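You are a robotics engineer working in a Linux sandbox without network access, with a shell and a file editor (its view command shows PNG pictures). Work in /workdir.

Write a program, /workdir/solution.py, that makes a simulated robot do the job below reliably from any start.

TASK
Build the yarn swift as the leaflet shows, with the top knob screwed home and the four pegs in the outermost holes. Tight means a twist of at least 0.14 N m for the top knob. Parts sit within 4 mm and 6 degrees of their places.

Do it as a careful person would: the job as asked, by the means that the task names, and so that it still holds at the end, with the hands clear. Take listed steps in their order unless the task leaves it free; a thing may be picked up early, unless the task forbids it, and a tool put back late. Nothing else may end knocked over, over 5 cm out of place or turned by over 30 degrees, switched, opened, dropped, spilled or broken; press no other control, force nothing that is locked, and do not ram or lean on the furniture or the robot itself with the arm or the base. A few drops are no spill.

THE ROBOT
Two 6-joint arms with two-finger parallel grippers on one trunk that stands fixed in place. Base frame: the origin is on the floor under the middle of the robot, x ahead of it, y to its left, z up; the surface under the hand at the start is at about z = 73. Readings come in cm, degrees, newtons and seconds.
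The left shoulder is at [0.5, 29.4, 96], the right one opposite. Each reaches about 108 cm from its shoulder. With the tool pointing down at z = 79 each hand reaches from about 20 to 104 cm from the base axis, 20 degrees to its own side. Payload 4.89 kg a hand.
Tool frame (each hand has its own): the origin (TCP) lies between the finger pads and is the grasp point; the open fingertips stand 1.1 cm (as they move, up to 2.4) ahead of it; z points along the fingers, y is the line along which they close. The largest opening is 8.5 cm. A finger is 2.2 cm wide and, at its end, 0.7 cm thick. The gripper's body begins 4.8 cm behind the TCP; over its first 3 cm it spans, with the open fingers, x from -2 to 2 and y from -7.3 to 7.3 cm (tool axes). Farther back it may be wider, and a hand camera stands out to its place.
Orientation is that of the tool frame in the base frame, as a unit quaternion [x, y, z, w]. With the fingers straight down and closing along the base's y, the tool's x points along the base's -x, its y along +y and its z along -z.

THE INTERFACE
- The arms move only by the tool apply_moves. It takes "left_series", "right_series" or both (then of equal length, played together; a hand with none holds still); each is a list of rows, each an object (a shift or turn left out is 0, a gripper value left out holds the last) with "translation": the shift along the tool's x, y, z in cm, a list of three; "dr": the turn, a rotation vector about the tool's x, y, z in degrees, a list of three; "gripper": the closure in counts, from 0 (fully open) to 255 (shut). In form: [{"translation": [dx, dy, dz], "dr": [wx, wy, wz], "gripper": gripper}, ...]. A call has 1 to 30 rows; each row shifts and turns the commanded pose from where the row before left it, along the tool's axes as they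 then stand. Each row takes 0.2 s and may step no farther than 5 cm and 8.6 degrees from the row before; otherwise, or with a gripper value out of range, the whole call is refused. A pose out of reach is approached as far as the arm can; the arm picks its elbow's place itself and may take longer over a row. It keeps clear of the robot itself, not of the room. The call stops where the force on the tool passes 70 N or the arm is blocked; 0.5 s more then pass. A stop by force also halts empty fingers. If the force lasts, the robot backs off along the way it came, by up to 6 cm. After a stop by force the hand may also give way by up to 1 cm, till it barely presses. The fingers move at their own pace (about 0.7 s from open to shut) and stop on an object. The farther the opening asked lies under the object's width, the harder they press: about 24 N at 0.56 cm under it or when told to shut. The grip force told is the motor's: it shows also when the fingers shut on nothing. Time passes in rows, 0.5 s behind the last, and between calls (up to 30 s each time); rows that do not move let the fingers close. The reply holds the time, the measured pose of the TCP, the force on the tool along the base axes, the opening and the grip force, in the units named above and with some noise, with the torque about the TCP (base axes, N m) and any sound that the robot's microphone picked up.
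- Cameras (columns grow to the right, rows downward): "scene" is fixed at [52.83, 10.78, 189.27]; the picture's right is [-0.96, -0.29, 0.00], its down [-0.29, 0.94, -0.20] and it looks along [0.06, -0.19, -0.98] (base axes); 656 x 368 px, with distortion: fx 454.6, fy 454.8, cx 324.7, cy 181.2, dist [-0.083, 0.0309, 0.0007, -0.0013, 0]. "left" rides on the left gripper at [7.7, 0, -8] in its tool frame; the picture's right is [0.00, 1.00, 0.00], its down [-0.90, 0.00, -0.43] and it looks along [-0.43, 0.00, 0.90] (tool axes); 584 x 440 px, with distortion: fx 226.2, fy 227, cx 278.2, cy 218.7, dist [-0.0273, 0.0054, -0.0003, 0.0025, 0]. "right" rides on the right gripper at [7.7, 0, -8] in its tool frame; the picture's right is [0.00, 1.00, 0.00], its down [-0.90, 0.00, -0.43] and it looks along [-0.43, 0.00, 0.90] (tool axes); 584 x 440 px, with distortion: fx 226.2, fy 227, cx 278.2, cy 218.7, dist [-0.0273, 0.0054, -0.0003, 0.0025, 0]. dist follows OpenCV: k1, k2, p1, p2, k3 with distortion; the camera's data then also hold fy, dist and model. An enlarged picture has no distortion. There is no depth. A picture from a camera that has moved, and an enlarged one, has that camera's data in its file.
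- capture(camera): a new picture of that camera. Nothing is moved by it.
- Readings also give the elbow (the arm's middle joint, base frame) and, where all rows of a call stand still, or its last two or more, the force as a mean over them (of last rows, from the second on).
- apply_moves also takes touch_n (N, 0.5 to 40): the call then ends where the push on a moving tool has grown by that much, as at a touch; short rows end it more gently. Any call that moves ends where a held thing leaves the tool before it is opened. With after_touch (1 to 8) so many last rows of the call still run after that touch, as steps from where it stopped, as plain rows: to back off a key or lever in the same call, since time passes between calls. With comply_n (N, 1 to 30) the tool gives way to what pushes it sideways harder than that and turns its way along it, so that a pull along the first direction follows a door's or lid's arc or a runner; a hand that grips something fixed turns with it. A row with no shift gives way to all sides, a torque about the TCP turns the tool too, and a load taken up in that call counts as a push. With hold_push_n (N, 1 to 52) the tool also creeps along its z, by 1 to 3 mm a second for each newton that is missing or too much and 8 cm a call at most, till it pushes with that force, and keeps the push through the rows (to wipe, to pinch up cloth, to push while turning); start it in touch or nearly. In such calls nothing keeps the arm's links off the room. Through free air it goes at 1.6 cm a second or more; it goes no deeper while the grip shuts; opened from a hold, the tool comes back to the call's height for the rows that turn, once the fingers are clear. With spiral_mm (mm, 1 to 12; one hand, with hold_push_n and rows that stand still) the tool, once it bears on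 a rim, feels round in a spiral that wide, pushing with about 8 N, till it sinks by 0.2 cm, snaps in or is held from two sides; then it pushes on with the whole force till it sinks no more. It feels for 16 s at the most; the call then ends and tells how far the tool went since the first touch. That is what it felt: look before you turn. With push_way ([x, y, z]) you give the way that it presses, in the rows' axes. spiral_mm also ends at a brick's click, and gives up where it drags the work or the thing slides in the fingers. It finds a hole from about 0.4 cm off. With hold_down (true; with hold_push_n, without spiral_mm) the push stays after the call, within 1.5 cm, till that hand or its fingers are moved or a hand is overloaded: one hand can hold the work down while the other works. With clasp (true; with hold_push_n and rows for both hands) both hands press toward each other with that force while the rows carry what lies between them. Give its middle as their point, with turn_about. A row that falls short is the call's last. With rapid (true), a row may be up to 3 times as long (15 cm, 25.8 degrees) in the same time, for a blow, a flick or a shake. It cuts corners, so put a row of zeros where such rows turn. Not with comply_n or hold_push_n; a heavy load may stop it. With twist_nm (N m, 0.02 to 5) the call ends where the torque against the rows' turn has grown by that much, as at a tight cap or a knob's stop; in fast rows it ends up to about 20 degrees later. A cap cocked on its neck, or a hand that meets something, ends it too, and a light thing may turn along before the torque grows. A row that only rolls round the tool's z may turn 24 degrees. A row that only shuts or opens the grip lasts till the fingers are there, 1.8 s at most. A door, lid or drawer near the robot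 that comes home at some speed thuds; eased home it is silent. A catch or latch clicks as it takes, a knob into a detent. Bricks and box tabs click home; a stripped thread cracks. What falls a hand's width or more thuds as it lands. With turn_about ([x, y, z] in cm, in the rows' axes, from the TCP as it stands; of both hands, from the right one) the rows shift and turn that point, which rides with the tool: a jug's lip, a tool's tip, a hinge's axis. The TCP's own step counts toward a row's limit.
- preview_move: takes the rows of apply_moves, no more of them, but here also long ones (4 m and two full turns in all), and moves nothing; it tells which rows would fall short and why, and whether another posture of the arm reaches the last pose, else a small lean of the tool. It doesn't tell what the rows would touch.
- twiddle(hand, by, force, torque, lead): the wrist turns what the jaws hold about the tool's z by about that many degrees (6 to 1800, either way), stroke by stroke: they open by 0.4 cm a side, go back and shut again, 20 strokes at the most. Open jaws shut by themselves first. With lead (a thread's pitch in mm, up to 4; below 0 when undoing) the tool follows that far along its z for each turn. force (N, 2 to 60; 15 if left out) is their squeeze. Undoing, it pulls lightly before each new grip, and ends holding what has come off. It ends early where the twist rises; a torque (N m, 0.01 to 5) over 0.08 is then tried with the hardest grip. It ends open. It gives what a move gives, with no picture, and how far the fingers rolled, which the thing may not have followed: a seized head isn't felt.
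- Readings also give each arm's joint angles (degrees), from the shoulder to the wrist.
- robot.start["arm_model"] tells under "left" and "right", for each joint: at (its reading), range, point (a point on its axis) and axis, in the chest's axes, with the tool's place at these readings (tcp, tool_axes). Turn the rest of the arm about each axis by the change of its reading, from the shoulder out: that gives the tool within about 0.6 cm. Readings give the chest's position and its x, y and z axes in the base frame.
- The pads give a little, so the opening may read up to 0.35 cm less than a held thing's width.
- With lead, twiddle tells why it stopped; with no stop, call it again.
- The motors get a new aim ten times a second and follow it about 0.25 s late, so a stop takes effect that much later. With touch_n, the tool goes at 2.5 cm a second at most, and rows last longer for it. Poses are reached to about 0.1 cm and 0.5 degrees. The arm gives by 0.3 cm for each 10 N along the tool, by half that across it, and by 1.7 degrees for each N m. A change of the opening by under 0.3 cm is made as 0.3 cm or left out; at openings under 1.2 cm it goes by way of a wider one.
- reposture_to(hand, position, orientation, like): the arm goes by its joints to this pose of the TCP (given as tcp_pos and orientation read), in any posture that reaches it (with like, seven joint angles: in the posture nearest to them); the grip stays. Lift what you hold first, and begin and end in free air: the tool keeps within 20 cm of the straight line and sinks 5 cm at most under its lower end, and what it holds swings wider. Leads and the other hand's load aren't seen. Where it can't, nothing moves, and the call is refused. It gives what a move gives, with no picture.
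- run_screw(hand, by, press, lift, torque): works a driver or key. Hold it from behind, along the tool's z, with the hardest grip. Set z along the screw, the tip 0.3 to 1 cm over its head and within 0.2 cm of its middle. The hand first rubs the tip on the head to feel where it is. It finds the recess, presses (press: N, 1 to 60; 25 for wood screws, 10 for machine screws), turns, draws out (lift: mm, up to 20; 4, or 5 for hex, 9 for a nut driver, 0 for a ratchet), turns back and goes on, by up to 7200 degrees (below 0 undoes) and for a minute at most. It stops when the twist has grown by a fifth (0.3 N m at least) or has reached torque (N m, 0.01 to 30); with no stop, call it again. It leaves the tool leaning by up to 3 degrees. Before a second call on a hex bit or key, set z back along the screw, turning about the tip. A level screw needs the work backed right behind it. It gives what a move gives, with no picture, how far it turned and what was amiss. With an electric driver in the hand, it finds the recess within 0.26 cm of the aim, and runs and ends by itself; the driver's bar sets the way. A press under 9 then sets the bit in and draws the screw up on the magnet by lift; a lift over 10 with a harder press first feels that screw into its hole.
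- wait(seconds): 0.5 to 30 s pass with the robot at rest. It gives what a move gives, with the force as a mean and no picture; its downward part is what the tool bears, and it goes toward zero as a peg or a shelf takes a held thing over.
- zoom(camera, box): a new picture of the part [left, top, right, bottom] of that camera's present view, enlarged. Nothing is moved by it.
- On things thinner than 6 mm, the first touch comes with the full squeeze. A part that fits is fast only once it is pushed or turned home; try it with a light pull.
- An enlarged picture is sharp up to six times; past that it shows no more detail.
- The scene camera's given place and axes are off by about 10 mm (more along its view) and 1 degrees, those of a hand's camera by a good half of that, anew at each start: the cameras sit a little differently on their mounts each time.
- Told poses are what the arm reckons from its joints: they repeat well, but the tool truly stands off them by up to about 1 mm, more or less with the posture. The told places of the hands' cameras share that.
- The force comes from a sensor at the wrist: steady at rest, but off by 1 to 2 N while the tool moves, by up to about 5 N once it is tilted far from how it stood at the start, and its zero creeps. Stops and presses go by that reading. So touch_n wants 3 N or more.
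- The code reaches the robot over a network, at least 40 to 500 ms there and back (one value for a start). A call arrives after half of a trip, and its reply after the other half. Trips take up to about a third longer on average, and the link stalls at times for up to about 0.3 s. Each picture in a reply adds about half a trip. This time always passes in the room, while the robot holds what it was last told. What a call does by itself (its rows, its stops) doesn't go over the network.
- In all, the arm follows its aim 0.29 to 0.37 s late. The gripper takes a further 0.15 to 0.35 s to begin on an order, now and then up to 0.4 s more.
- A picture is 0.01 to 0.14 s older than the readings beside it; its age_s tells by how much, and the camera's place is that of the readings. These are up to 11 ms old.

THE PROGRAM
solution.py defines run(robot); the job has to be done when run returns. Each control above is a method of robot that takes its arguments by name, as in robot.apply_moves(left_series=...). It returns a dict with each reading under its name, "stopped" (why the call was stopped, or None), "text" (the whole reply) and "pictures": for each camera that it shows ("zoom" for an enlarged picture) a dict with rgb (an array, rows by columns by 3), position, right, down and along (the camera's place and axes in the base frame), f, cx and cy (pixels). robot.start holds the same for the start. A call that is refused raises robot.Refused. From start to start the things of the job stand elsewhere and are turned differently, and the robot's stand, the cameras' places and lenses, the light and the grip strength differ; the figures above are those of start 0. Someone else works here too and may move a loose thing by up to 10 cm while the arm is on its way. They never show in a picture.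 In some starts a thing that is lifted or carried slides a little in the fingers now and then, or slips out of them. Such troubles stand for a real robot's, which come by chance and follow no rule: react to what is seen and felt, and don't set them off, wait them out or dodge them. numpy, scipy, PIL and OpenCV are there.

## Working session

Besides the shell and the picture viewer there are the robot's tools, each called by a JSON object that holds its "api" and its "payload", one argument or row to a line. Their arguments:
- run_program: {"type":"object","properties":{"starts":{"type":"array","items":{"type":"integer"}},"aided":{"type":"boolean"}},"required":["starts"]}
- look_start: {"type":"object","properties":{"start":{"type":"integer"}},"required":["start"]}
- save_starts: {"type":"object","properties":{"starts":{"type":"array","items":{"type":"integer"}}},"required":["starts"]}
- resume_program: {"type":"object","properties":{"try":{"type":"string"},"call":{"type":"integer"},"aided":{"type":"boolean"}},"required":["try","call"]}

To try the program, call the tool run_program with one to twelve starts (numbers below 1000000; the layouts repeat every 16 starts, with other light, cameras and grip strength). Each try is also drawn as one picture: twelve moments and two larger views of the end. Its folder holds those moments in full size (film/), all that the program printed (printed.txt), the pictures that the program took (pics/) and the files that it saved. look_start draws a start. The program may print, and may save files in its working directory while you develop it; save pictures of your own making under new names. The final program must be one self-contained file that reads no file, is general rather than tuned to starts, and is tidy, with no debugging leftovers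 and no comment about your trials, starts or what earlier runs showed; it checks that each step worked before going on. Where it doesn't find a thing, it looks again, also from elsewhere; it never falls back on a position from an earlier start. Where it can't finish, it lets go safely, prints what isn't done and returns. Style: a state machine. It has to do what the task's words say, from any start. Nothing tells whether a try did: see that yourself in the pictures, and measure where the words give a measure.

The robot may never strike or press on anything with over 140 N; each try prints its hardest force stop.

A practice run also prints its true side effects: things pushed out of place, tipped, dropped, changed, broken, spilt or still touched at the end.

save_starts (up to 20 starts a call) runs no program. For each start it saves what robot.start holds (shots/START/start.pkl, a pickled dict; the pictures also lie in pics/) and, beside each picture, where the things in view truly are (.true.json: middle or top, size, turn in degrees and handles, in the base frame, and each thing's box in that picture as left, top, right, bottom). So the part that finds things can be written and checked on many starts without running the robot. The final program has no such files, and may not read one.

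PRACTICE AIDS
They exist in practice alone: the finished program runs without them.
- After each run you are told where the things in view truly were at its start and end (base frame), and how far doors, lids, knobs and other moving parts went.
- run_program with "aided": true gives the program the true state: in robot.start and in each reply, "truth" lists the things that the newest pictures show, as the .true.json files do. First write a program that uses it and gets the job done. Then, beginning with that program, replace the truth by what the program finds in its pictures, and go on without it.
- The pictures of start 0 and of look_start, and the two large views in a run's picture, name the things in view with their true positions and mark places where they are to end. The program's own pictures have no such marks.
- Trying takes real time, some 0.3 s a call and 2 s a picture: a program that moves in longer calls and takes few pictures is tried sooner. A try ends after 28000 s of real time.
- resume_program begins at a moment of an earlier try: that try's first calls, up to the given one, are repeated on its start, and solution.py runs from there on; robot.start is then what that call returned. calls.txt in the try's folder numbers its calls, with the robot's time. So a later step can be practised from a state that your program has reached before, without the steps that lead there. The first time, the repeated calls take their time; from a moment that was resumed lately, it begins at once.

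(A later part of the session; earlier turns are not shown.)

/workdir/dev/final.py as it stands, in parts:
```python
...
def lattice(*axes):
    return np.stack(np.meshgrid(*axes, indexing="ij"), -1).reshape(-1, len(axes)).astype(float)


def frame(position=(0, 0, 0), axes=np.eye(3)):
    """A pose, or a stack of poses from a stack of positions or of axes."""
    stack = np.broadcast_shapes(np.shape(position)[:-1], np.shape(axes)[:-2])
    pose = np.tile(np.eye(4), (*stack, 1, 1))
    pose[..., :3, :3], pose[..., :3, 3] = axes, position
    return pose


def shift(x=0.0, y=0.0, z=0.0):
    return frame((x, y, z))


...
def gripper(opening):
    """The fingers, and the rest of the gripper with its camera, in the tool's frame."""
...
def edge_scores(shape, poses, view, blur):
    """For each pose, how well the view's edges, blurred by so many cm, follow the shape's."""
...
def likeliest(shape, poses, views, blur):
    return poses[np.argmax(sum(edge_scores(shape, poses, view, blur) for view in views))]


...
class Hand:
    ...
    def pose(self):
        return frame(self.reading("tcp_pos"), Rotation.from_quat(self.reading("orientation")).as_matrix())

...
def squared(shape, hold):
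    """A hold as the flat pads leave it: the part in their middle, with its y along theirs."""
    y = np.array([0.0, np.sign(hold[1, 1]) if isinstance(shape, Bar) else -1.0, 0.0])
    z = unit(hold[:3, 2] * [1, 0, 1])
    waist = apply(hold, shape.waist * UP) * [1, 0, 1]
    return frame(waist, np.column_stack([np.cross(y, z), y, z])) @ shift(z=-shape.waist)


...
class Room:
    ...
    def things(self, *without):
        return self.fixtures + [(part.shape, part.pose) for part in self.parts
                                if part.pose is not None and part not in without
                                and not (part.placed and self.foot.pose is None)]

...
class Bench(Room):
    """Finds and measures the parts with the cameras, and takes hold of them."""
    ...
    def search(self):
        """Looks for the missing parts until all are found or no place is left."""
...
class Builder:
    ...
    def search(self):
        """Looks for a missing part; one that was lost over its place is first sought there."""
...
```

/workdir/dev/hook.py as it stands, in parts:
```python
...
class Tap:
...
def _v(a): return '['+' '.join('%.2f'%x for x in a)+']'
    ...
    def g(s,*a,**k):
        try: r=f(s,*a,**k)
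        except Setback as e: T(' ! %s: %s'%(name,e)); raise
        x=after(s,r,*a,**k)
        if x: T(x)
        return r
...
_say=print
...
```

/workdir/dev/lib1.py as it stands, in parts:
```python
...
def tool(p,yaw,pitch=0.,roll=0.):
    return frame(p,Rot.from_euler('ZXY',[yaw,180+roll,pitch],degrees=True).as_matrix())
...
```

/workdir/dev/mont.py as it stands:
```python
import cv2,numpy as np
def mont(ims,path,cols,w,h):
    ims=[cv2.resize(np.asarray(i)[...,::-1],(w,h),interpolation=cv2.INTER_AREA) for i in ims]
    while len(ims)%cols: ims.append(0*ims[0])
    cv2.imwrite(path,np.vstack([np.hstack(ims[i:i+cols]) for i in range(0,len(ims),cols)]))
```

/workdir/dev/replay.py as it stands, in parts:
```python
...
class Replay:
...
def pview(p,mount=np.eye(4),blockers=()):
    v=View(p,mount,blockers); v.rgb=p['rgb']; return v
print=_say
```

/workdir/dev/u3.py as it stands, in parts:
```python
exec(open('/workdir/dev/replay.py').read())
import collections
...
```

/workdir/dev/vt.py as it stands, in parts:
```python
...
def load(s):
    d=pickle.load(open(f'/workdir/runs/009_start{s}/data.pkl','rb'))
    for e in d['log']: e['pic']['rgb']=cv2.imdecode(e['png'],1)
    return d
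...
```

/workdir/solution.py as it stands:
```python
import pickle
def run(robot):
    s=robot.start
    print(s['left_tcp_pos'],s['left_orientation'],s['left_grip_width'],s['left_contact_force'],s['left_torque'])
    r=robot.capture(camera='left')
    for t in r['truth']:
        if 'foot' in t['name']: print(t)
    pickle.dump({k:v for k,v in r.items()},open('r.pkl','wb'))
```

```bash
cd /workdir && dev/mk.sh final; ls dev | tr '\n' ' '; grep -l "class Replay" dev/*.py; cat dev/replay.py 2>/dev/null | head -60; ls -d runs/*/log00.pkl | wc -l; ls -d runs/*/log00.pkl | cut -d/ -f2 | tr '\n' ' '; nproc; free -g | head -2; sed -n 20,111p src/a_head.py
```

```text
both.sh cal_a.pkl cal_a.txt cal_b.pkl cal_b.txt clean.py e1.py e2.py e3.py e4.py e5.py e6.py e7.py e8.py final.py final_065.py hook.py keep lay.py layouts.pkl lib0.py lib1.py m.png m1.png m2.png mk.sh mkres.py mock.py mock3.py mockdbg.py mont.py mounts.pkl o0.txt o1.txt o_a.txt o_b.txt ov.py ov0.png ov1.png pm.py probe2.pkl replay.py rf0.pkl rf1.pkl src_018 src_032 src_033 src_035 src_046 src_050 src_053 src_056 src_057 src_058 src_065 stress.py sub.py sv.py t1.py t10.py t11.py t12.py t13.py t14.py t15.py t16.py t17.py t18.py t19.py t2.py t20.py t21.py t22.py t23.py t24.py t25.py t26.py t27.py t3.py t30.py t31.py t32.py t33.py t34.py t35.py t4.py t40.py t41.py t42.py t43.py t44.py t45.py t46.py t47.py t48.py t49.py t5.py t50.py t51.py t6.py t7.py t8.py t9.py tr.sh u1.py u2.py u3.py u4.py u5.py u6.py u7.py v1.py v2.py v3.py v4.py v5.py v6.py v7.py v8.py vt.py dev/replay.py
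import sys,glob,pickle,os
exec(open('/workdir/dev/vt.py').read())
for f in sorted(glob.glob('/workdir/src/[d-g]_*.py'))+['/workdir/dev/hook.py']: exec(compile(open(f).read(),f,'exec'))
class EndOfLog(Exception): pass
def unpack(r):
    r=dict(r)
    if r.get('pictures'): r['pictures']={k:dict(p,rgb=cv2.imdecode(p['rgb'],1)) for k,p in r['pictures'].items()}
    return r
def loadlog(run):
    L=[]; n=None
    for f in sorted(glob.glob(f'/workdir/runs/{run}/log*.pkl')):
        c=pickle.load(open(f,'rb')); n=n or (250 if int(run[:3])<33 else 125); L+=[('lost',{},{})]*(n*int(f[-6:-4])-len(L))+c
    return L
class Replay:
    class Refused(Exception): pass
    def __init__(s,run,first=0,last=None):
        global RESUME
        s.log=loadlog(run)[:last and last+1]; s.i=0; s.start=unpack(s.log[0][2]); RESUME=pickle.dumps(s.log[0][1]) if s.log[0][0]=='resume' else None
        if first:
            S=pickle.load(open(f'/workdir/runs/{run}/snaps.pkl','rb')); s.i=max(k for k in S if k<=first); RESUME=S[s.i]
    def __getattr__(s,name):
        def call(**k):
            s.i+=1
            while s.i<len(s.log) and s.log[s.i][0]!=name: s.i+=1
            if s.i>=len(s.log): raise EndOfLog()
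            return unpack(s.log[s.i][2])
        return call
def picture(log,i): return list(unpack(log[i][2])['pictures'].values())[0]
def pview(p,mount=np.eye(4),blockers=()):
    v=View(p,mount,blockers); v.rgb=p['rgb']; return v
print=_say
114
015_start0 015_start13 015_start4 015_start8 016_start0 017_start101 017_start102 017_start103 017_start105 017_start106 017_start107 017_start108 017_start110 017_start111 017_start97 017_start98 017_start99 018_start112 018_start113 018_start114 018_start116 018_start117 018_start119 018_start120 018_start122 018_start124 018_start125 018_start126 018_start127 020_start112 021_start116 022_start117 023_start117 024_start117 025_start126 026_start127 027_start127 028_start124 029_start114 030_start120 031_start114 032_start128 032_start129 032_start130 032_start131 032_start133 032_start134 032_start136 032_start137 032_start139 032_start141 032_start142 032_start143 033_start144 033_start145 033_start147 033_start148 033_start149 033_start151 033_start152 033_start153 033_start154 033_start156 033_start157 033_start159 034_start157 036_start168 037_start168 038_start161 042_start161 043_start14 043_start5 043_start8 044_start10 044_start151 044_start157 044_start168 044_start2 044_start5 045_start1 045_start12 045_start151 045_start157 045_start2 045_start5 047_start184 047_start191 048_start191 049_start191 051_start192 052_start192 053_start192 054_start208 054_start209 054_start210 054_start211 054_start212 054_start214 054_start215 054_start217 054_start219 054_start220 054_start221 054_start222 055_start220 056_start209 057_start211 059_start228 060_start228 061_start228 062_start208 063_start208 064_start208 066_start243 2
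               total        used        free      shared  buff/cache   available
Mem:               3           0           3           0           0           3
TABLE = 73.0
UP = np.array([0.0, 0.0, 1.0])


class Setback(Exception):
    """A step went wrong in a way that a new attempt may put right."""


# ---------------------------------------------------------------- geometry

inv = np.linalg.inv
norm = np.linalg.norm


def unit(v):
    return v / np.maximum(norm(v, axis=-1, keepdims=True), 1e-9)


def wrap(angle, period=360.0):
    return (angle + period / 2) % period - period / 2


def lattice(*axes):
    return np.stack(np.meshgrid(*axes, indexing="ij"), -1).reshape(-1, len(axes)).astype(float)


def frame(position=(0, 0, 0), axes=np.eye(3)):
    """A pose, or a stack of poses from a stack of positions or of axes."""
    stack = np.broadcast_shapes(np.shape(position)[:-1], np.shape(axes)[:-2])
    pose = np.tile(np.eye(4), (*stack, 1, 1))
    pose[..., :3, :3], pose[..., :3, 3] = axes, position
    return pose


def shift(x=0.0, y=0.0, z=0.0):
    return frame((x, y, z))


def turn(axis, angle):
    return frame(axes=Rotation.from_euler(axis, angle, degrees=True).as_matrix())


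def apply(pose, points):
    """Points moved by a pose, or by each of a stack of poses."""
    points = np.asarray(points, float)
    offset = pose[..., None, :3, 3] if points.ndim > 1 else pose[..., :3, 3]
    return points @ np.swapaxes(pose[..., :3, :3], -1, -2) + offset


def bearing(vector):
    return np.degrees(np.arctan2(vector[..., 1], vector[..., 0]))


def heading(pose):
    return bearing(pose[..., :3, 0])


def lean(pose):
    """The angle between a pose's z axis and the vertical."""
    return np.degrees(np.arccos(np.clip(pose[..., 2, 2], -1, 1)))


def level(position, yaw):
    return frame(position) @ turn("z", yaw)


def levelled(pose):
    return level(pose[:3, 3], heading(pose))


def gap(a, b):
    return norm(a[:3, 3] - b[:3, 3])


def tool_pose(position, yaw, pitch=0.0, roll=0.0):
    """Fingers down, camera side toward yaw; pitch swings the fingertips to that side."""
    angles = np.stack(np.broadcast_arrays(yaw, 180 + roll, pitch), -1)
    return frame(position, Rotation.from_euler("ZXY", angles, degrees=True).as_matrix())


def above(tool, height):
    """A tool pose drawn up in the plane of its pads, or one for each of several heights."""
    closing = tool[:3, 1]
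    return frame(np.multiply.outer(height, unit(UP - closing[2] * closing))) @ tool


def tool_angles(pose):
    flipped = Rotation.from_matrix(pose[:3, :3] * [1, -1, -1])
    yaw, roll, pitch = flipped.as_euler("ZXY", degrees=True)
    return np.array([yaw, -pitch, roll])
```

```bash
cd /workdir && cat dev/vt.py; cat > dev/w1.py <<'E'
exec(open('/workdir/dev/replay.py').read())
import json
S=pickle.load(open('/workdir/runs/066_start243/snaps.pkl','rb')); S=pickle.loads(S[130]); mount=S['hands'][0][0]
def V(n,op):
    p=json.load(open(f'/workdir/runs/065_start243/pics/{n:03d}_zoom.json')); p['rgb']=cv2.imread(f'/workdir/runs/065_start243/pics/{n:03d}_zoom.png')[...,::-1]
    v=pview(p); tool=v.pose@inv(CAMERA)
    v=pview(p,mount,[(s,tool) for s in gripper(op)]); v.tool=tool; return v
def scan(r,views,spread,blur):
    xs=np.arange(-12,12,0.1); poses=r.pose@frame(lattice(xs,[0],[0]))
    sc=sum(edge_scores(r.shape,poses,v,blur) for v in views); k=np.argmax(sc)
    f=fit(r.shape,poses[k],views,(),spread); g=fit(r.shape,r.pose,views,(),spread)
    print('   blur',blur,'best dx %.1f score %.3f vs %.3f; like %.2f q %.2f vs like %.2f q %.2f'%(xs[k],sc[k],sc[120],f.likeness,f.quality,g.likeness,g.quality),_v(f.pose[:3,3]))
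P=S['parts'][1]['pose']
vs=[V(159,5.4),V(161,5.4)]
r=fit(CROSS,P,vs,(),FREE,.5); print(_v(r.pose[:3,3]),r.quality,r.likeness)
vs.append(V(170,5.7)); r=fit(CROSS,r.pose,vs,(),FREE,.5); print(_v(r.pose[:3,3]),r.quality,r.likeness,'latest',fit(CROSS,r.pose,vs[-1:],(),SNUG,.15).quality)
for b in (.1,.15,.25): scan(r,vs[-1:],FLAT,b)
h=[V(183,4),V(184,4)]
hold=inv(h[0].tool)@shift(z=4)@r.pose
for a in (183,186,191,229,232):
    h=[V(a,4),V(a+1,4)]
    r=fit(CROSS,h[0].tool@squared(CROSS,hold),h,(),PINCHED,.5); hold=inv(h[0].tool)@r.pose; print(a,_v(r.pose[:3,3]),_v(hold[:3,3]),r.quality,r.likeness)
    for b in (.1,.15,.25): scan(r,h,PINCHED,b)
E
python dev/w1.py
```

```text
import pickle, glob, sys, time
sys.path.insert(0,'/workdir/dev')
for f in sorted(glob.glob('/workdir/src/[a-c]_*.py')): exec(compile(open(f).read(),f,'exec'))
from mont import mont
def load(s):
    d=pickle.load(open(f'/workdir/runs/009_start{s}/data.pkl','rb'))
    for e in d['log']: e['pic']['rgb']=cv2.imdecode(e['png'],1)
    return d
def tpose(t,shape):
    return level(np.array(t['centre'])-UP*t['size'][2]/2,t['yaw'])
def overlay(view,items,things=(),scale=1):
    im=cv2.resize(view.rgb[:,:,::-1],None,fx=scale,fy=scale,interpolation=cv2.INTER_CUBIC).copy()
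    for shape,pose in items:
        idx=visible_edges(shape,pose,view,things)
        for p in view.project(apply(pose,shape.fine.point[idx]))[0]:
            cv2.circle(im,tuple(int(round(((v+.5)*scale-.5)*16)) for v in p),14,(255,255,0),-1,cv2.LINE_AA,4)
    return im
def mstr(M): return np.round(M[:3,3],2),np.round(Rotation.from_matrix(M[:3,:3]).as_rotvec(degrees=True),2)
np.set_printoptions(suppress=True,precision=2,linewidth=170)
import json
def rpic(run,n):
    f=glob.glob(f'/workdir/runs/{run}/pics/{n:03d}_*.png')[0]; p=json.load(open(f[:-3]+'json')); p['rgb']=cv2.imread(f)[:,:,::-1]; return p
NOM=frame((7.7,0,-8),np.array([[0,1,0],[-.9022,0,-.4313],[-.4313,0,.9022]]).T)
try: M=pickle.load(open('/workdir/dev/mounts.pkl','rb'))
except: pass
def start_pics(s):
    d=pickle.load(open(f'/workdir/shots/{s}/start.pkl','rb')); out={}
    for k,p in d['pictures'].items():
        K=np.array([[p['f'],0,p['cx']],[0,p.get('fy',p['f']),p['cy']],[0,0,1]]); K2=K.copy(); K2[1,1]=p['f']
        q=dict(p); q['rgb']=cv2.undistort(p['rgb'],K,np.array(p['dist']),None,K2); out[k]=q
    return out
LAY=pickle.load(open('/workdir/dev/layouts.pkl','rb'))
[50.11 -6.14 74.05] 0.7359014082097127 0.7570636255676937
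[50.12 -6.09 74.18] 0.5491781134429011 0.5507176208005047 latest 0.3963336777562209
   blur 0.1 best dx -3.7 score 0.133 vs 0.081; like 0.40 q 0.43 vs like 0.35 q 0.40 [52.65 -8.40 74.54]
   blur 0.15 best dx -3.7 score 0.193 vs 0.140; like 0.40 q 0.43 vs like 0.35 q 0.40 [52.65 -8.40 74.54]
   blur 0.25 best dx -3.7 score 0.273 vs 0.225; like 0.40 q 0.43 vs like 0.35 q 0.40 [52.65 -8.40 74.54]
183 [50.18 -6.15 78.09] [4.20 -0.11 2.72] 0.6831794915661972 0.6216907931358595
   blur 0.1 best dx -3.9 score 0.753 vs 0.604; like 0.79 q 0.84 vs like 0.62 q 0.68 [52.97 -8.86 78.09]
   blur 0.15 best dx -3.9 score 0.743 vs 0.612; like 0.79 q 0.84 vs like 0.62 q 0.68 [52.97 -8.86 78.09]
   blur 0.25 best dx -3.7 score 0.697 vs 0.607; like 0.79 q 0.84 vs like 0.62 q 0.68 [52.97 -8.86 78.09]
186 [67.70 16.37 83.56] [4.23 -0.11 2.73] 0.6737356113586668 0.5987398021324177
   blur 0.1 best dx -4.0 score 0.693 vs 0.594; like 0.78 q 0.82 vs like 0.60 q 0.67 [65.25 13.28 83.49]
   blur 0.15 best dx -4.1 score 0.703 vs 0.591; like 0.78 q 0.82 vs like 0.60 q 0.67 [65.26 13.28 83.49]
   blur 0.25 best dx -4.3 score 0.705 vs 0.580; like 0.78 q 0.82 vs like 0.60 q 0.67 [65.25 13.28 83.49]
191 [68.01 16.87 81.34] [4.18 -0.11 2.73] 0.6821613014733415 0.61194122734519
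   blur 0.1 best dx -3.9 score 0.723 vs 0.574; like 0.79 q 0.83 vs like 0.61 q 0.68 [65.57 13.84 81.35]
   blur 0.15 best dx -4.0 score 0.743 vs 0.576; like 0.79 q 0.83 vs like 0.61 q 0.68 [65.56 13.84 81.35]
   blur 0.25 best dx -5.1 score 0.770 vs 0.563; like 0.63 q 0.73 vs like 0.61 q 0.68 [65.02 13.16 81.35]
229 [55.86 6.36 77.25] [4.21 -0.08 2.58] 0.7257366235701905 0.6632516279515325
   blur 0.1 best dx -3.2 score 0.759 vs 0.571; like 0.84 q 0.88 vs like 0.66 q 0.73 [57.50 3.55 77.26]
   blur 0.15 best dx -3.2 score 0.769 vs 0.619; like 0.84 q 0.88 vs like 0.66 q 0.73 [57.50 3.55 77.26]
   blur 0.25 best dx -3.2 score 0.721 vs 0.645; like 0.84 q 0.88 vs like 0.66 q 0.73 [57.50 3.55 77.26]
232 [67.68 16.47 83.65] [4.19 -0.08 2.61] 0.691672824966909 0.6283486866635442
   blur 0.1 best dx -3.3 score 0.723 vs 0.492; like 0.78 q 0.82 vs like 0.63 q 0.69 [65.64 13.91 83.58]
   blur 0.15 best dx -3.2 score 0.737 vs 0.515; like 0.78 q 0.82 vs like 0.63 q 0.69 [65.64 13.91 83.58]
   blur 0.25 best dx -3.2 score 0.718 vs 0.541; like 0.78 q 0.82 vs like 0.63 q 0.69 [65.64 13.91 83.58]
```

```bash
cd /workdir && cat > dev/w2.py <<'E'
import sys,glob,pickle,random
run=sys.argv[1]
src=open(f'/workdir/runs/{run}/solution.py').read(); _run=run
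exec(compile(src,'sol','exec')); main=run; run=_run
class EndOfLog(Exception): pass
rp=open('/workdir/dev/replay.py').read(); exec(rp[rp.index('def unpack'):rp.index('def picture')])
def scan(r,views,things,spread):
    poses=r.pose@frame(lattice(np.arange(-11,11,0.1),[0],[0])); g=likeliest(r.shape,poses,views,0.1)
    if gap(g,r.pose)<=0.4: return r
    return fit(r.shape,g,views,things,spread)
def report(kind,part,r,views,things,spread):
    if not isinstance(r.shape,Bar): return
    t=time.process_time(); f=scan(r,views,things,spread); t=time.process_time()-t
    d=random.choice([-1,1])*random.uniform(1,8)
    w=fit(r.shape,r.pose@shift(x=d),views,things,spread,.5); g=scan(w,views,things,spread)
    _say('%s %d %s %s pl%d n%d like %.2f | alt gap %.1f d %+.2f | shifted %.1f -> %.1f like %.2f q %.2f rec gap %.1f d %+.2f t%.2f'%(run,len(TAP[0].log),kind,part.name[:5],part.placed,len(views),r.likeness,gap(f.pose,r.pose),f.likeness-r.likeness,d,gap(w.pose,r.pose),w.likeness,w.quality,gap(g.pose,r.pose),g.likeness-w.likeness,t),flush=True)
_r=Bench.refit; _h=Bench.refit_hold
def refit(s,part,views,*a,**k):
    r=_r(s,part,views,*a,**k); report('refit',part,r,views,s.things(part),FLAT if part is s.foot else ROCKING if part.placed and part.shape in ARMS else FREE); return r
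def hold(s,hand,views):
    r=_h(s,hand,views); report('hold',hand.part,r,views,s.things(hand.part),PINCHED); return r
Bench.refit,Bench.refit_hold=refit,hold
_pack=lambda r:{}
S=pickle.load(open(f'/workdir/runs/{run}/snaps.pkl','rb'))
main(Replay(run,min(S)))
E
export OMP_NUM_THREADS=1 OPENBLAS_NUM_THREADS=1
(for r in 209 211 214 219; do timeout 250 python dev/w2.py 054_start$r; done > dev/o_a.txt 2>&1 &
for r in 210 212 215 221; do timeout 250 python dev/w2.py 054_start$r; done > dev/o_b.txt 2>&1 &) ; sleep 150; cut -c10- dev/o_a.txt | head -70
```

```text
209 9 refit foot pl0 n2 like 0.69 | alt gap 0.0 d +0.00 | shifted -4.7 -> 4.9 like 0.28 q 0.35 rec gap 0.0 d +0.41 t0.08
209 17 refit foot pl0 n3 like 0.67 | alt gap 0.0 d +0.00 | shifted -3.4 -> 3.5 like 0.29 q 0.36 rec gap 0.0 d +0.39 t0.06
209 36 refit foot pl0 n2 like 0.67 | alt gap 0.0 d +0.00 | shifted -7.7 -> 7.5 like 0.19 q 0.25 rec gap 0.0 d +0.49 t0.06
209 41 refit cross pl0 n2 like 0.76 | alt gap 0.0 d +0.00 | shifted 1.7 -> 1.6 like 0.61 q 0.61 rec gap 0.0 d +0.15 t0.05
209 46 refit cross pl0 n3 like 0.72 | alt gap 0.0 d +0.00 | shifted -1.1 -> 0.9 like 0.60 q 0.61 rec gap 0.0 d +0.12 t0.04
209 59 hold cross pl0 n2 like 0.82 | alt gap 0.0 d +0.00 | shifted -5.2 -> 5.1 like 0.57 q 0.63 rec gap 0.0 d +0.25 t0.05
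209 76 refit cross pl0 n2 like 0.74 | alt gap 0.0 d +0.00 | shifted -2.1 -> 2.3 like 0.51 q 0.54 rec gap 0.0 d +0.23 t0.05
209 83 refit cross pl0 n3 like 0.71 | alt gap 0.0 d +0.00 | shifted 3.4 -> 3.2 like 0.50 q 0.53 rec gap 0.0 d +0.21 t0.04
209 96 hold cross pl0 n2 like 0.84 | alt gap 0.0 d +0.00 | shifted -2.7 -> 2.4 like 0.64 q 0.72 rec gap 0.0 d +0.20 t0.04
209 99 hold cross pl0 n2 like 0.78 | alt gap 0.0 d +0.00 | shifted 7.0 -> 7.0 like 0.65 q 0.71 rec gap 2.4 d -0.08 t0.05
209 99 refit foot pl1 n2 like 0.37 | alt gap 2.5 d +0.17 | shifted 7.8 -> 7.8 like 0.20 q 0.22 rec gap 2.5 d +0.35 t0.08
209 101 hold cross pl0 n2 like 0.77 | alt gap 0.0 d +0.00 | shifted 4.6 -> 4.6 like 0.54 q 0.58 rec gap 0.0 d +0.24 t0.05
209 101 refit foot pl1 n2 like 0.40 | alt gap 2.5 d +0.16 | shifted 4.2 -> 4.0 like 0.25 q 0.34 rec gap 2.5 d +0.31 t0.08
209 104 hold cross pl0 n2 like 0.76 | alt gap 0.0 d +0.00 | shifted -7.6 -> 7.7 like 0.50 q 0.59 rec gap 0.0 d +0.27 t0.04
209 104 refit foot pl1 n2 like 0.39 | alt gap 1.8 d +0.15 | shifted 3.2 -> 3.1 like 0.29 q 0.40 rec gap 1.8 d +0.25 t0.09
209 108 hold cross pl0 n2 like 0.82 | alt gap 0.0 d +0.00 | shifted 2.1 -> 2.4 like 0.65 q 0.68 rec gap 1.8 d +0.17 t0.04
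209 116 refit foot pl1 n4 like 0.77 | alt gap 0.0 d +0.00 | shifted -5.2 -> 5.0 like 0.31 q 0.37 rec gap 0.0 d +0.47 t0.12
209 143 refit foot pl1 n2 like 0.68 | alt gap 0.0 d +0.00 | shifted 6.8 -> 6.8 like 0.27 q 0.33 rec gap 0.0 d +0.41 t0.06
209 145 refit foot pl1 n2 like 0.68 | alt gap 0.0 d +0.00 | shifted -6.8 -> 7.0 like 0.43 q 0.49 rec gap 0.0 d +0.26 t0.06
209 148 refit foot pl1 n2 like 0.69 | alt gap 0.0 d +0.00 | shifted -6.4 -> 6.3 like 0.44 q 0.51 rec gap 0.0 d +0.25 t0.06
209 157 refit foot pl1 n4 like 0.74 | alt gap 0.0 d +0.00 | shifted 6.2 -> 6.2 like 0.26 q 0.32 rec gap 0.0 d +0.48 t0.12
209 184 refit foot pl1 n2 like 0.72 | alt gap 0.0 d +0.00 | shifted -6.0 -> 6.1 like 0.30 q 0.35 rec gap 0.0 d +0.42 t0.05
209 187 refit foot pl1 n2 like 0.77 | alt gap 0.0 d +0.00 | shifted 7.0 -> 6.9 like 0.26 q 0.30 rec gap 0.0 d +0.51 t0.05
209 189 refit foot pl1 n2 like 0.76 | alt gap 0.0 d +0.00 | shifted 1.8 -> 1.8 like 0.42 q 0.47 rec gap 0.0 d +0.35 t0.05
209 192 refit foot pl1 n2 like 0.77 | alt gap 0.0 d +0.00 | shifted 4.9 -> 5.0 like 0.31 q 0.34 rec gap 0.0 d +0.46 t0.06
209 201 refit foot pl1 n4 like 0.75 | alt gap 0.0 d +0.00 | shifted -6.9 -> 6.9 like 0.28 q 0.32 rec gap 0.0 d +0.47 t0.11
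209 206 refit lower pl0 n2 like 0.63 | alt gap 0.0 d +0.00 | shifted -2.5 -> 2.4 like 0.32 q 0.47 rec gap 0.0 d +0.32 t0.07
209 214 refit lower pl0 n3 like 0.59 | alt gap 0.0 d +0.00 | shifted -4.0 -> 3.9 like 0.34 q 0.42 rec gap 0.0 d +0.25 t0.04
209 227 hold lower pl0 n2 like 0.81 | alt gap 0.0 d +0.00 | shifted 6.3 -> 6.2 like 0.24 q 0.34 rec gap 0.0 d +0.57 t0.06
209 230 hold lower pl0 n2 like 0.75 | alt gap 0.0 d +0.00 | shifted 3.4 -> 3.4 like 0.38 q 0.44 rec gap 0.0 d +0.37 t0.06
209 230 refit foot pl1 n2 like 0.57 | alt gap 0.0 d +0.00 | shifted -2.0 -> 2.0 like 0.46 q 0.59 rec gap 0.0 d +0.11 t0.03
209 232 hold lower pl0 n2 like 0.76 | alt gap 0.0 d +0.00 | shifted -1.6 -> 1.6 like 0.29 q 0.33 rec gap 0.0 d +0.47 t0.06
209 232 refit foot pl1 n2 like 0.57 | alt gap 0.0 d +0.00 | shifted 6.3 -> 6.2 like 0.20 q 0.27 rec gap 0.0 d +0.37 t0.03
209 235 hold lower pl0 n2 like 0.78 | alt gap 0.0 d +0.00 | shifted -4.0 -> 3.8 like 0.28 q 0.30 rec gap 0.0 d +0.50 t0.06
209 235 refit foot pl1 n2 like 0.65 | alt gap 0.0 d +0.00 | shifted -6.9 -> 6.7 like 0.24 q 0.29 rec gap 4.4 d +0.07 t0.03
209 238 hold lower pl0 n2 like 0.76 | alt gap 0.0 d +0.00 | shifted 3.3 -> 3.4 like 0.41 q 0.47 rec gap 0.0 d +0.35 t0.05
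209 246 refit foot pl1 n4 like 0.73 | alt gap 0.0 d +0.00 | shifted 7.3 -> 7.3 like 0.20 q 0.25 rec gap 0.0 d +0.54 t0.10
209 250 refit upper pl0 n2 like 0.64 | alt gap 0.0 d +0.00 | shifted 5.2 -> 5.3 like 0.45 q 0.47 rec gap 0.0 d +0.20 t0.06
209 258 refit upper pl0 n3 like 0.65 | alt gap 0.0 d +0.00 | shifted 1.4 -> 1.1 like 0.52 q 0.56 rec gap 0.0 d +0.14 t0.05
209 270 hold upper pl0 n2 like 0.80 | alt gap 0.0 d +0.00 | shifted -7.9 -> 7.8 like 0.48 q 0.52 rec gap 0.0 d +0.33 t0.05
209 286 refit upper pl0 n2 like 0.70 | alt gap 0.0 d +0.00 | shifted 2.6 -> 2.5 like 0.46 q 0.56 rec gap 0.0 d +0.24 t0.06
209 291 refit upper pl0 n3 like 0.72 | alt gap 0.0 d +0.00 | shifted 2.1 -> 1.9 like 0.55 q 0.58 rec gap 0.0 d +0.17 t0.06
209 304 hold upper pl0 n2 like 0.78 | alt gap 0.0 d +0.00 | shifted -4.7 -> 4.8 like 0.47 q 0.63 rec gap 0.0 d +0.30 t0.06
209 307 hold upper pl0 n2 like 0.73 | alt gap 0.0 d +0.00 | shifted -4.0 -> 4.3 like 0.50 q 0.63 rec gap 0.0 d +0.23 t0.05
209 307 refit lower pl1 n2 like 0.48 | alt gap 0.0 d +0.00 | shifted 1.3 -> 1.1 like 0.49 q 0.62 rec gap 0.1 d -0.02 t0.03
209 307 refit foot pl1 n2 like 0.42 | alt gap 0.0 d +0.00 | shifted 7.7 -> 7.6 like 0.16 q 0.19 rec gap 0.0 d +0.27 t0.03
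209 309 hold upper pl0 n2 like 0.74 | alt gap 0.0 d +0.00 | shifted 6.1 -> 6.0 like 0.51 q 0.56 rec gap 0.0 d +0.23 t0.06
209 309 refit lower pl1 n2 like 0.44 | alt gap 0.0 d +0.00 | shifted -4.7 -> 4.6 like 0.36 q 0.47 rec gap 0.0 d +0.08 t0.03
209 309 refit foot pl1 n2 like 0.43 | alt gap 0.0 d +0.00 | shifted 6.0 -> 5.9 like 0.16 q 0.20 rec gap 0.0 d +0.27 t0.03
209 312 hold upper pl0 n2 like 0.80 | alt gap 0.0 d +0.00 | shifted -7.4 -> 7.3 like 0.48 q 0.60 rec gap 0.0 d +0.31 t0.06
209 312 refit lower pl1 n2 like 0.66 | alt gap 0.0 d +0.00 | shifted -5.6 -> 5.4 like 0.33 q 0.43 rec gap 0.0 d +0.34 t0.03
209 312 refit foot pl1 n2 like 0.43 | alt gap 2.0 d +0.02 | shifted 7.7 -> 7.6 like 0.20 q 0.22 rec gap 2.0 d +0.25 t0.11
209 315 hold upper pl0 n2 like 0.75 | alt gap 0.0 d +0.00 | shifted 3.3 -> 3.2 like 0.58 q 0.61 rec gap 0.0 d +0.18 t0.06
209 323 refit lower pl1 n4 like 0.77 | alt gap 0.0 d +0.00 | shifted -3.1 -> 3.1 like 0.40 q 0.49 rec gap 0.0 d +0.38 t0.12
209 352 refit foot pl1 n2 like 0.67 | alt gap 0.0 d +0.00 | shifted 3.2 -> 3.2 like 0.29 q 0.33 rec gap 0.0 d +0.39 t0.06
209 354 refit foot pl1 n2 like 0.67 | alt gap 0.0 d +0.00 | shifted -6.3 -> 6.2 like 0.24 q 0.30 rec gap 0.0 d +0.43 t0.06
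209 357 refit foot pl1 n2 like 0.58 | alt gap 5.0 d -0.22 | shifted -7.5 -> 7.6 like 0.25 q 0.29 rec gap 5.0 d +0.11 t0.14
209 366 refit foot pl1 n4 like 0.60 | alt gap 0.0 d +0.00 | shifted 5.7 -> 5.7 like 0.24 q 0.28 rec gap 0.0 d +0.38 t0.11
209 383 refit foot pl1 n3 like 0.69 | alt gap 0.0 d +0.00 | shifted -2.9 -> 2.8 like 0.39 q 0.43 rec gap 0.0 d +0.29 t0.08
209 422 refit foot pl1 n4 like 0.60 | alt gap 0.0 d +0.00 | shifted -4.0 -> 3.9 like 0.30 q 0.40 rec gap 0.0 d +0.29 t0.11
209 445 refit lower pl1 n2 like 0.73 | alt gap 0.0 d +0.00 | shifted 3.9 -> 3.5 like 0.36 q 0.49 rec gap 0.0 d +0.37 t0.06
209 447 refit lower pl1 n2 like 0.74 | alt gap 0.0 d +0.00 | shifted 2.9 -> 2.9 like 0.36 q 0.43 rec gap 0.0 d +0.37 t0.06
209 450 refit lower pl1 n2 like 0.77 | alt gap 0.0 d +0.00 | shifted 1.4 -> 1.0 like 0.38 q 0.53 rec gap 0.0 d +0.38 t0.06
209 454 refit lower pl1 n2 like 0.74 | alt gap 0.0 d +0.00 | shifted -1.3 -> 1.0 like 0.42 q 0.59 rec gap 0.0 d +0.33 t0.07
209 463 refit lower pl1 n4 like 0.68 | alt gap 0.0 d +0.00 | shifted 1.8 -> 1.8 like 0.37 q 0.48 rec gap 0.0 d +0.31 t0.12
209 495 refit lower pl1 n4 like 0.67 | alt gap 0.0 d +0.00 | shifted 1.7 -> 1.8 like 0.39 q 0.50 rec gap 0.0 d +0.27 t0.13
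209 537 refit lower pl1 n3 like 0.53 | alt gap 0.0 d +0.00 | shifted 2.0 -> 1.6 like 0.41 q 0.44 rec gap 0.1 d +0.12 t0.10
209 540 refit lower pl1 n3 like 0.54 | alt gap 0.0 d +0.00 | shifted -7.5 -> 7.6 like 0.36 q 0.37 rec gap 0.4 d +0.15 t0.10
209 544 refit lower pl1 n3 like 0.39 | alt gap 0.0 d +0.00 | shifted 7.1 -> 6.7 like 0.20 q 0.39 rec gap 0.1 d +0.17 t0.09
209 548 refit lower pl1 n3 like 0.39 | alt gap 0.0 d +0.00 | shifted 6.9 -> 6.6 like 0.22 q 0.45 rec gap 0.1 d +0.16 t0.09
```

```bash
cd /workdir && python - <<'E'
import glob,re
for f in sorted(glob.glob('runs/0[3-6]*/trace.txt')):
    L=open(f).read().split('\n')
    for i,l in enumerate(L):
        m=re.search(r'PLACE (.*) -> CHECK|! place: the (.*) did not go home',l)
        if not m or 'peg' in l: continue
        zs=[];j=i-1
        while j>0 and not re.search(r'refit|PICK|RECOVER',L[j]):
            a=re.search(r'apply . z([\d.]+) F\[(.*?)\]',L[j])
            if a: zs.insert(0,float(a[1]))
            j-=1
        if len(zs)>1 or m[2]: print(f.split('/')[1],m[1] or 'FAIL '+m[2],zs)
E
```

```text
032_start128 spacer [82.25, 78.01]
032_start128 washer [81.77, 79.71]
032_start128 upper arm [81.63, 80.69]
032_start130 washer [81.79, 79.79]
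032_start131 washer [81.76, 79.69]
032_start131 upper arm [81.18, 80.23]
032_start134 upper arm [81.39, 80.92, 80.01]
032_start141 washer [81.74, 81.68, 79.66]
032_start142 lower arm [82.01, 80.25]
033_start144 spacer [82.13, 77.88]
033_start144 upper arm [81.45, 80.53]
033_start145 spacer [82.11, 77.9]
033_start148 washer [81.79, 79.74]
033_start149 cross foot [76.8, 76.03]
033_start149 washer [81.79, 81.75, 79.76]
033_start149 upper arm [81.44, 80.14]
036_start168 FAIL spacer [83.01, 82.99, 82.87]
036_start168 FAIL spacer [80.84, 80.77, 80.66]
036_start168 spacer [82.67, 80.3, 77.62]
036_start168 washer [81.73, 79.76]
043_start14 spacer [82.2, 77.98]
043_start14 upper arm [81.46, 80.35]
043_start5 upper arm [81.26, 80.66]
044_start151 spacer [82.1, 77.89]
044_start157 washer [81.64, 79.66]
044_start168 cross foot [81.23, 75.88]
044_start168 spacer [82.36, 78.01]
044_start168 washer [81.65, 79.77]
045_start1 cross foot [76.7, 75.82]
045_start2 cross foot [76.76, 75.93]
047_start184 cross foot [76.67, 75.83]
051_start192 spacer [82.12, 77.89]
053_start192 spacer [81.76, 77.52]
054_start209 cross foot [80.96, 75.71]
054_start211 upper arm [82.13, 81.04, 80.07]
054_start214 FAIL spacer [83.22, 82.31, 82.31]
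054_start219 cross foot [75.85, 75.85, 75.85]
054_start222 spacer [82.08, 77.87]
059_start228 cross foot [76.76, 75.9]
```

```bash
cd /workdir && pkill -f w2.py; pkill -f "for r in"; sleep 1; while pgrep -f w2.py >/dev/null; do pkill -f w2.py; sleep .5; done 2>/dev/null; echo ok
```

```text
ok
```

```bash
cd /workdir && python - <<'E'
s=open('dev/w2.py').read()
a=s.index("    _say('%s %d"); b=s.index("_r=Bench.refit")
s=s[:a]+"    _say('R',run,len(TAP[0].log),kind,part.name[:5],int(part.placed),*['%.3f'%x for x in (r.likeness,r.quality,gap(f.pose,r.pose),f.likeness,f.quality,gap(w.pose,r.pose),w.likeness,w.quality,gap(g.pose,r.pose),g.likeness,g.quality)],flush=True)\n"+s[b:]
s=s.replace("main(Replay","UNTIL=6\nmain(Replay")
open('dev/w3.py','w').write(s)
E
cat > dev/w4.py <<'E'
import glob,collections
R=[l.split() for f in ('dev/o_a.txt','dev/o_b.txt') for l in open(f) if l.startswith('R ')]
print(len(R),collections.Counter(r[1] for r in R))
st=collections.defaultdict(lambda:[0,0,0])
for r in R:
    l,q,g,fl,fq,wg,wl,wq,gg,gl,gq=map(float,r[6:])
    if g>.15 and (fl>l-.03 or fq>q-.03): print(*r[1:6],'like %.2f q %.2f gap %.1f dl %+.2f dq %+.2f'%(l,q,g,fl-l,fq-q))
    if wq>.4 and wg>.4:
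        k=st[tuple(r[3:6])]; k[0]+=1; k[1]+= gq>wq+.05 and gg<.3; k[2]+= gq>wq+.05 and gg>=.3
for k,v in sorted(st.items()): print(k,v)
E
export OMP_NUM_THREADS=1 OPENBLAS_NUM_THREADS=1
(for r in 209 211 214 219 220 222; do timeout 100 python dev/w3.py 054_start$r; done > dev/o_a.txt 2>&1 &
for r in 208 210 212 215 217 221; do timeout 100 python dev/w3.py 054_start$r; done > dev/o_b.txt 2>&1; wait); python dev/w4.py
```

```text
651 Counter({'054_start211': 60, '054_start209': 58, '054_start214': 58, '054_start221': 58, '054_start220': 57, '054_start208': 57, '054_start212': 53, '054_start215': 53, '054_start217': 53, '054_start219': 51, '054_start210': 50, '054_start222': 43})
054_start209 99 refit foot 1 like 0.38 q 0.75 gap 2.5 dl +0.17 dq -0.18
054_start209 101 refit foot 1 like 0.40 q 0.80 gap 2.5 dl +0.16 dq -0.22
054_start209 104 refit foot 1 like 0.39 q 0.78 gap 1.8 dl +0.15 dq -0.18
054_start209 312 refit foot 1 like 0.42 q 0.85 gap 2.0 dl +0.02 dq -0.26
054_start211 69 refit foot 1 like 0.40 q 0.79 gap 2.4 dl +0.11 dq -0.19
054_start211 282 refit foot 1 like 0.41 q 0.82 gap 2.4 dl +0.03 dq -0.31
054_start211 285 refit foot 1 like 0.39 q 0.79 gap 2.3 dl +0.08 dq -0.21
054_start211 288 refit foot 1 like 0.40 q 0.79 gap 2.3 dl +0.11 dq -0.22
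054_start211 291 refit foot 1 like 0.39 q 0.78 gap 2.1 dl +0.11 dq -0.20
054_start219 61 refit foot 1 like 0.39 q 0.78 gap 2.3 dl +0.24 dq -0.18
054_start219 66 refit foot 1 like 0.36 q 0.72 gap 1.5 dl +0.19 dq -0.16
054_start220 39 refit foot 1 like 0.39 q 0.77 gap 2.3 dl +0.09 dq -0.23
054_start220 292 refit lower 1 like 0.57 q 0.58 gap 0.9 dl -0.13 dq +0.10
054_start208 397 refit foot 1 like 0.43 q 0.85 gap 1.8 dl +0.00 dq -0.33
054_start210 123 hold cross 0 like 0.60 q 0.62 gap 1.6 dl -0.04 dq +0.01
054_start212 88 refit foot 1 like 0.36 q 0.73 gap 1.4 dl +0.12 dq -0.18
054_start212 342 refit foot 1 like 0.40 q 0.80 gap 1.5 dl +0.09 dq -0.24
054_start215 244 refit foot 1 like 0.42 q 0.84 gap 3.8 dl +0.10 dq -0.24
054_start215 282 refit foot 1 like 0.44 q 0.81 gap 4.0 dl -0.02 dq -0.36
054_start215 284 refit foot 1 like 0.44 q 0.81 gap 3.9 dl -0.01 dq -0.31
054_start217 66 refit foot 1 like 0.39 q 0.78 gap 1.9 dl +0.05 dq -0.24
054_start217 69 hold cross 0 like 0.84 q 0.87 gap 2.3 dl -0.03 dq +0.01
054_start221 60 refit foot 1 like 0.42 q 0.84 gap 1.9 dl +0.02 dq -0.18
054_start221 65 refit foot 1 like 0.40 q 0.81 gap 1.7 dl +0.24 dq -0.17
054_start221 68 hold cross 0 like 0.79 q 0.82 gap 0.9 dl +0.02 dq +0.03
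('hold', 'cross', '0') [66, 55, 4]
('hold', 'lower', '0') [16, 16, 0]
('hold', 'upper', '0') [61, 43, 3]
('refit', 'cross', '0') [30, 30, 0]
('refit', 'foot', '0') [6, 6, 0]
('refit', 'foot', '1') [85, 71, 3]
('refit', 'lower', '0') [22, 22, 0]
('refit', 'lower', '1') [48, 39, 4]
('refit', 'upper', '0') [31, 31, 0]
```

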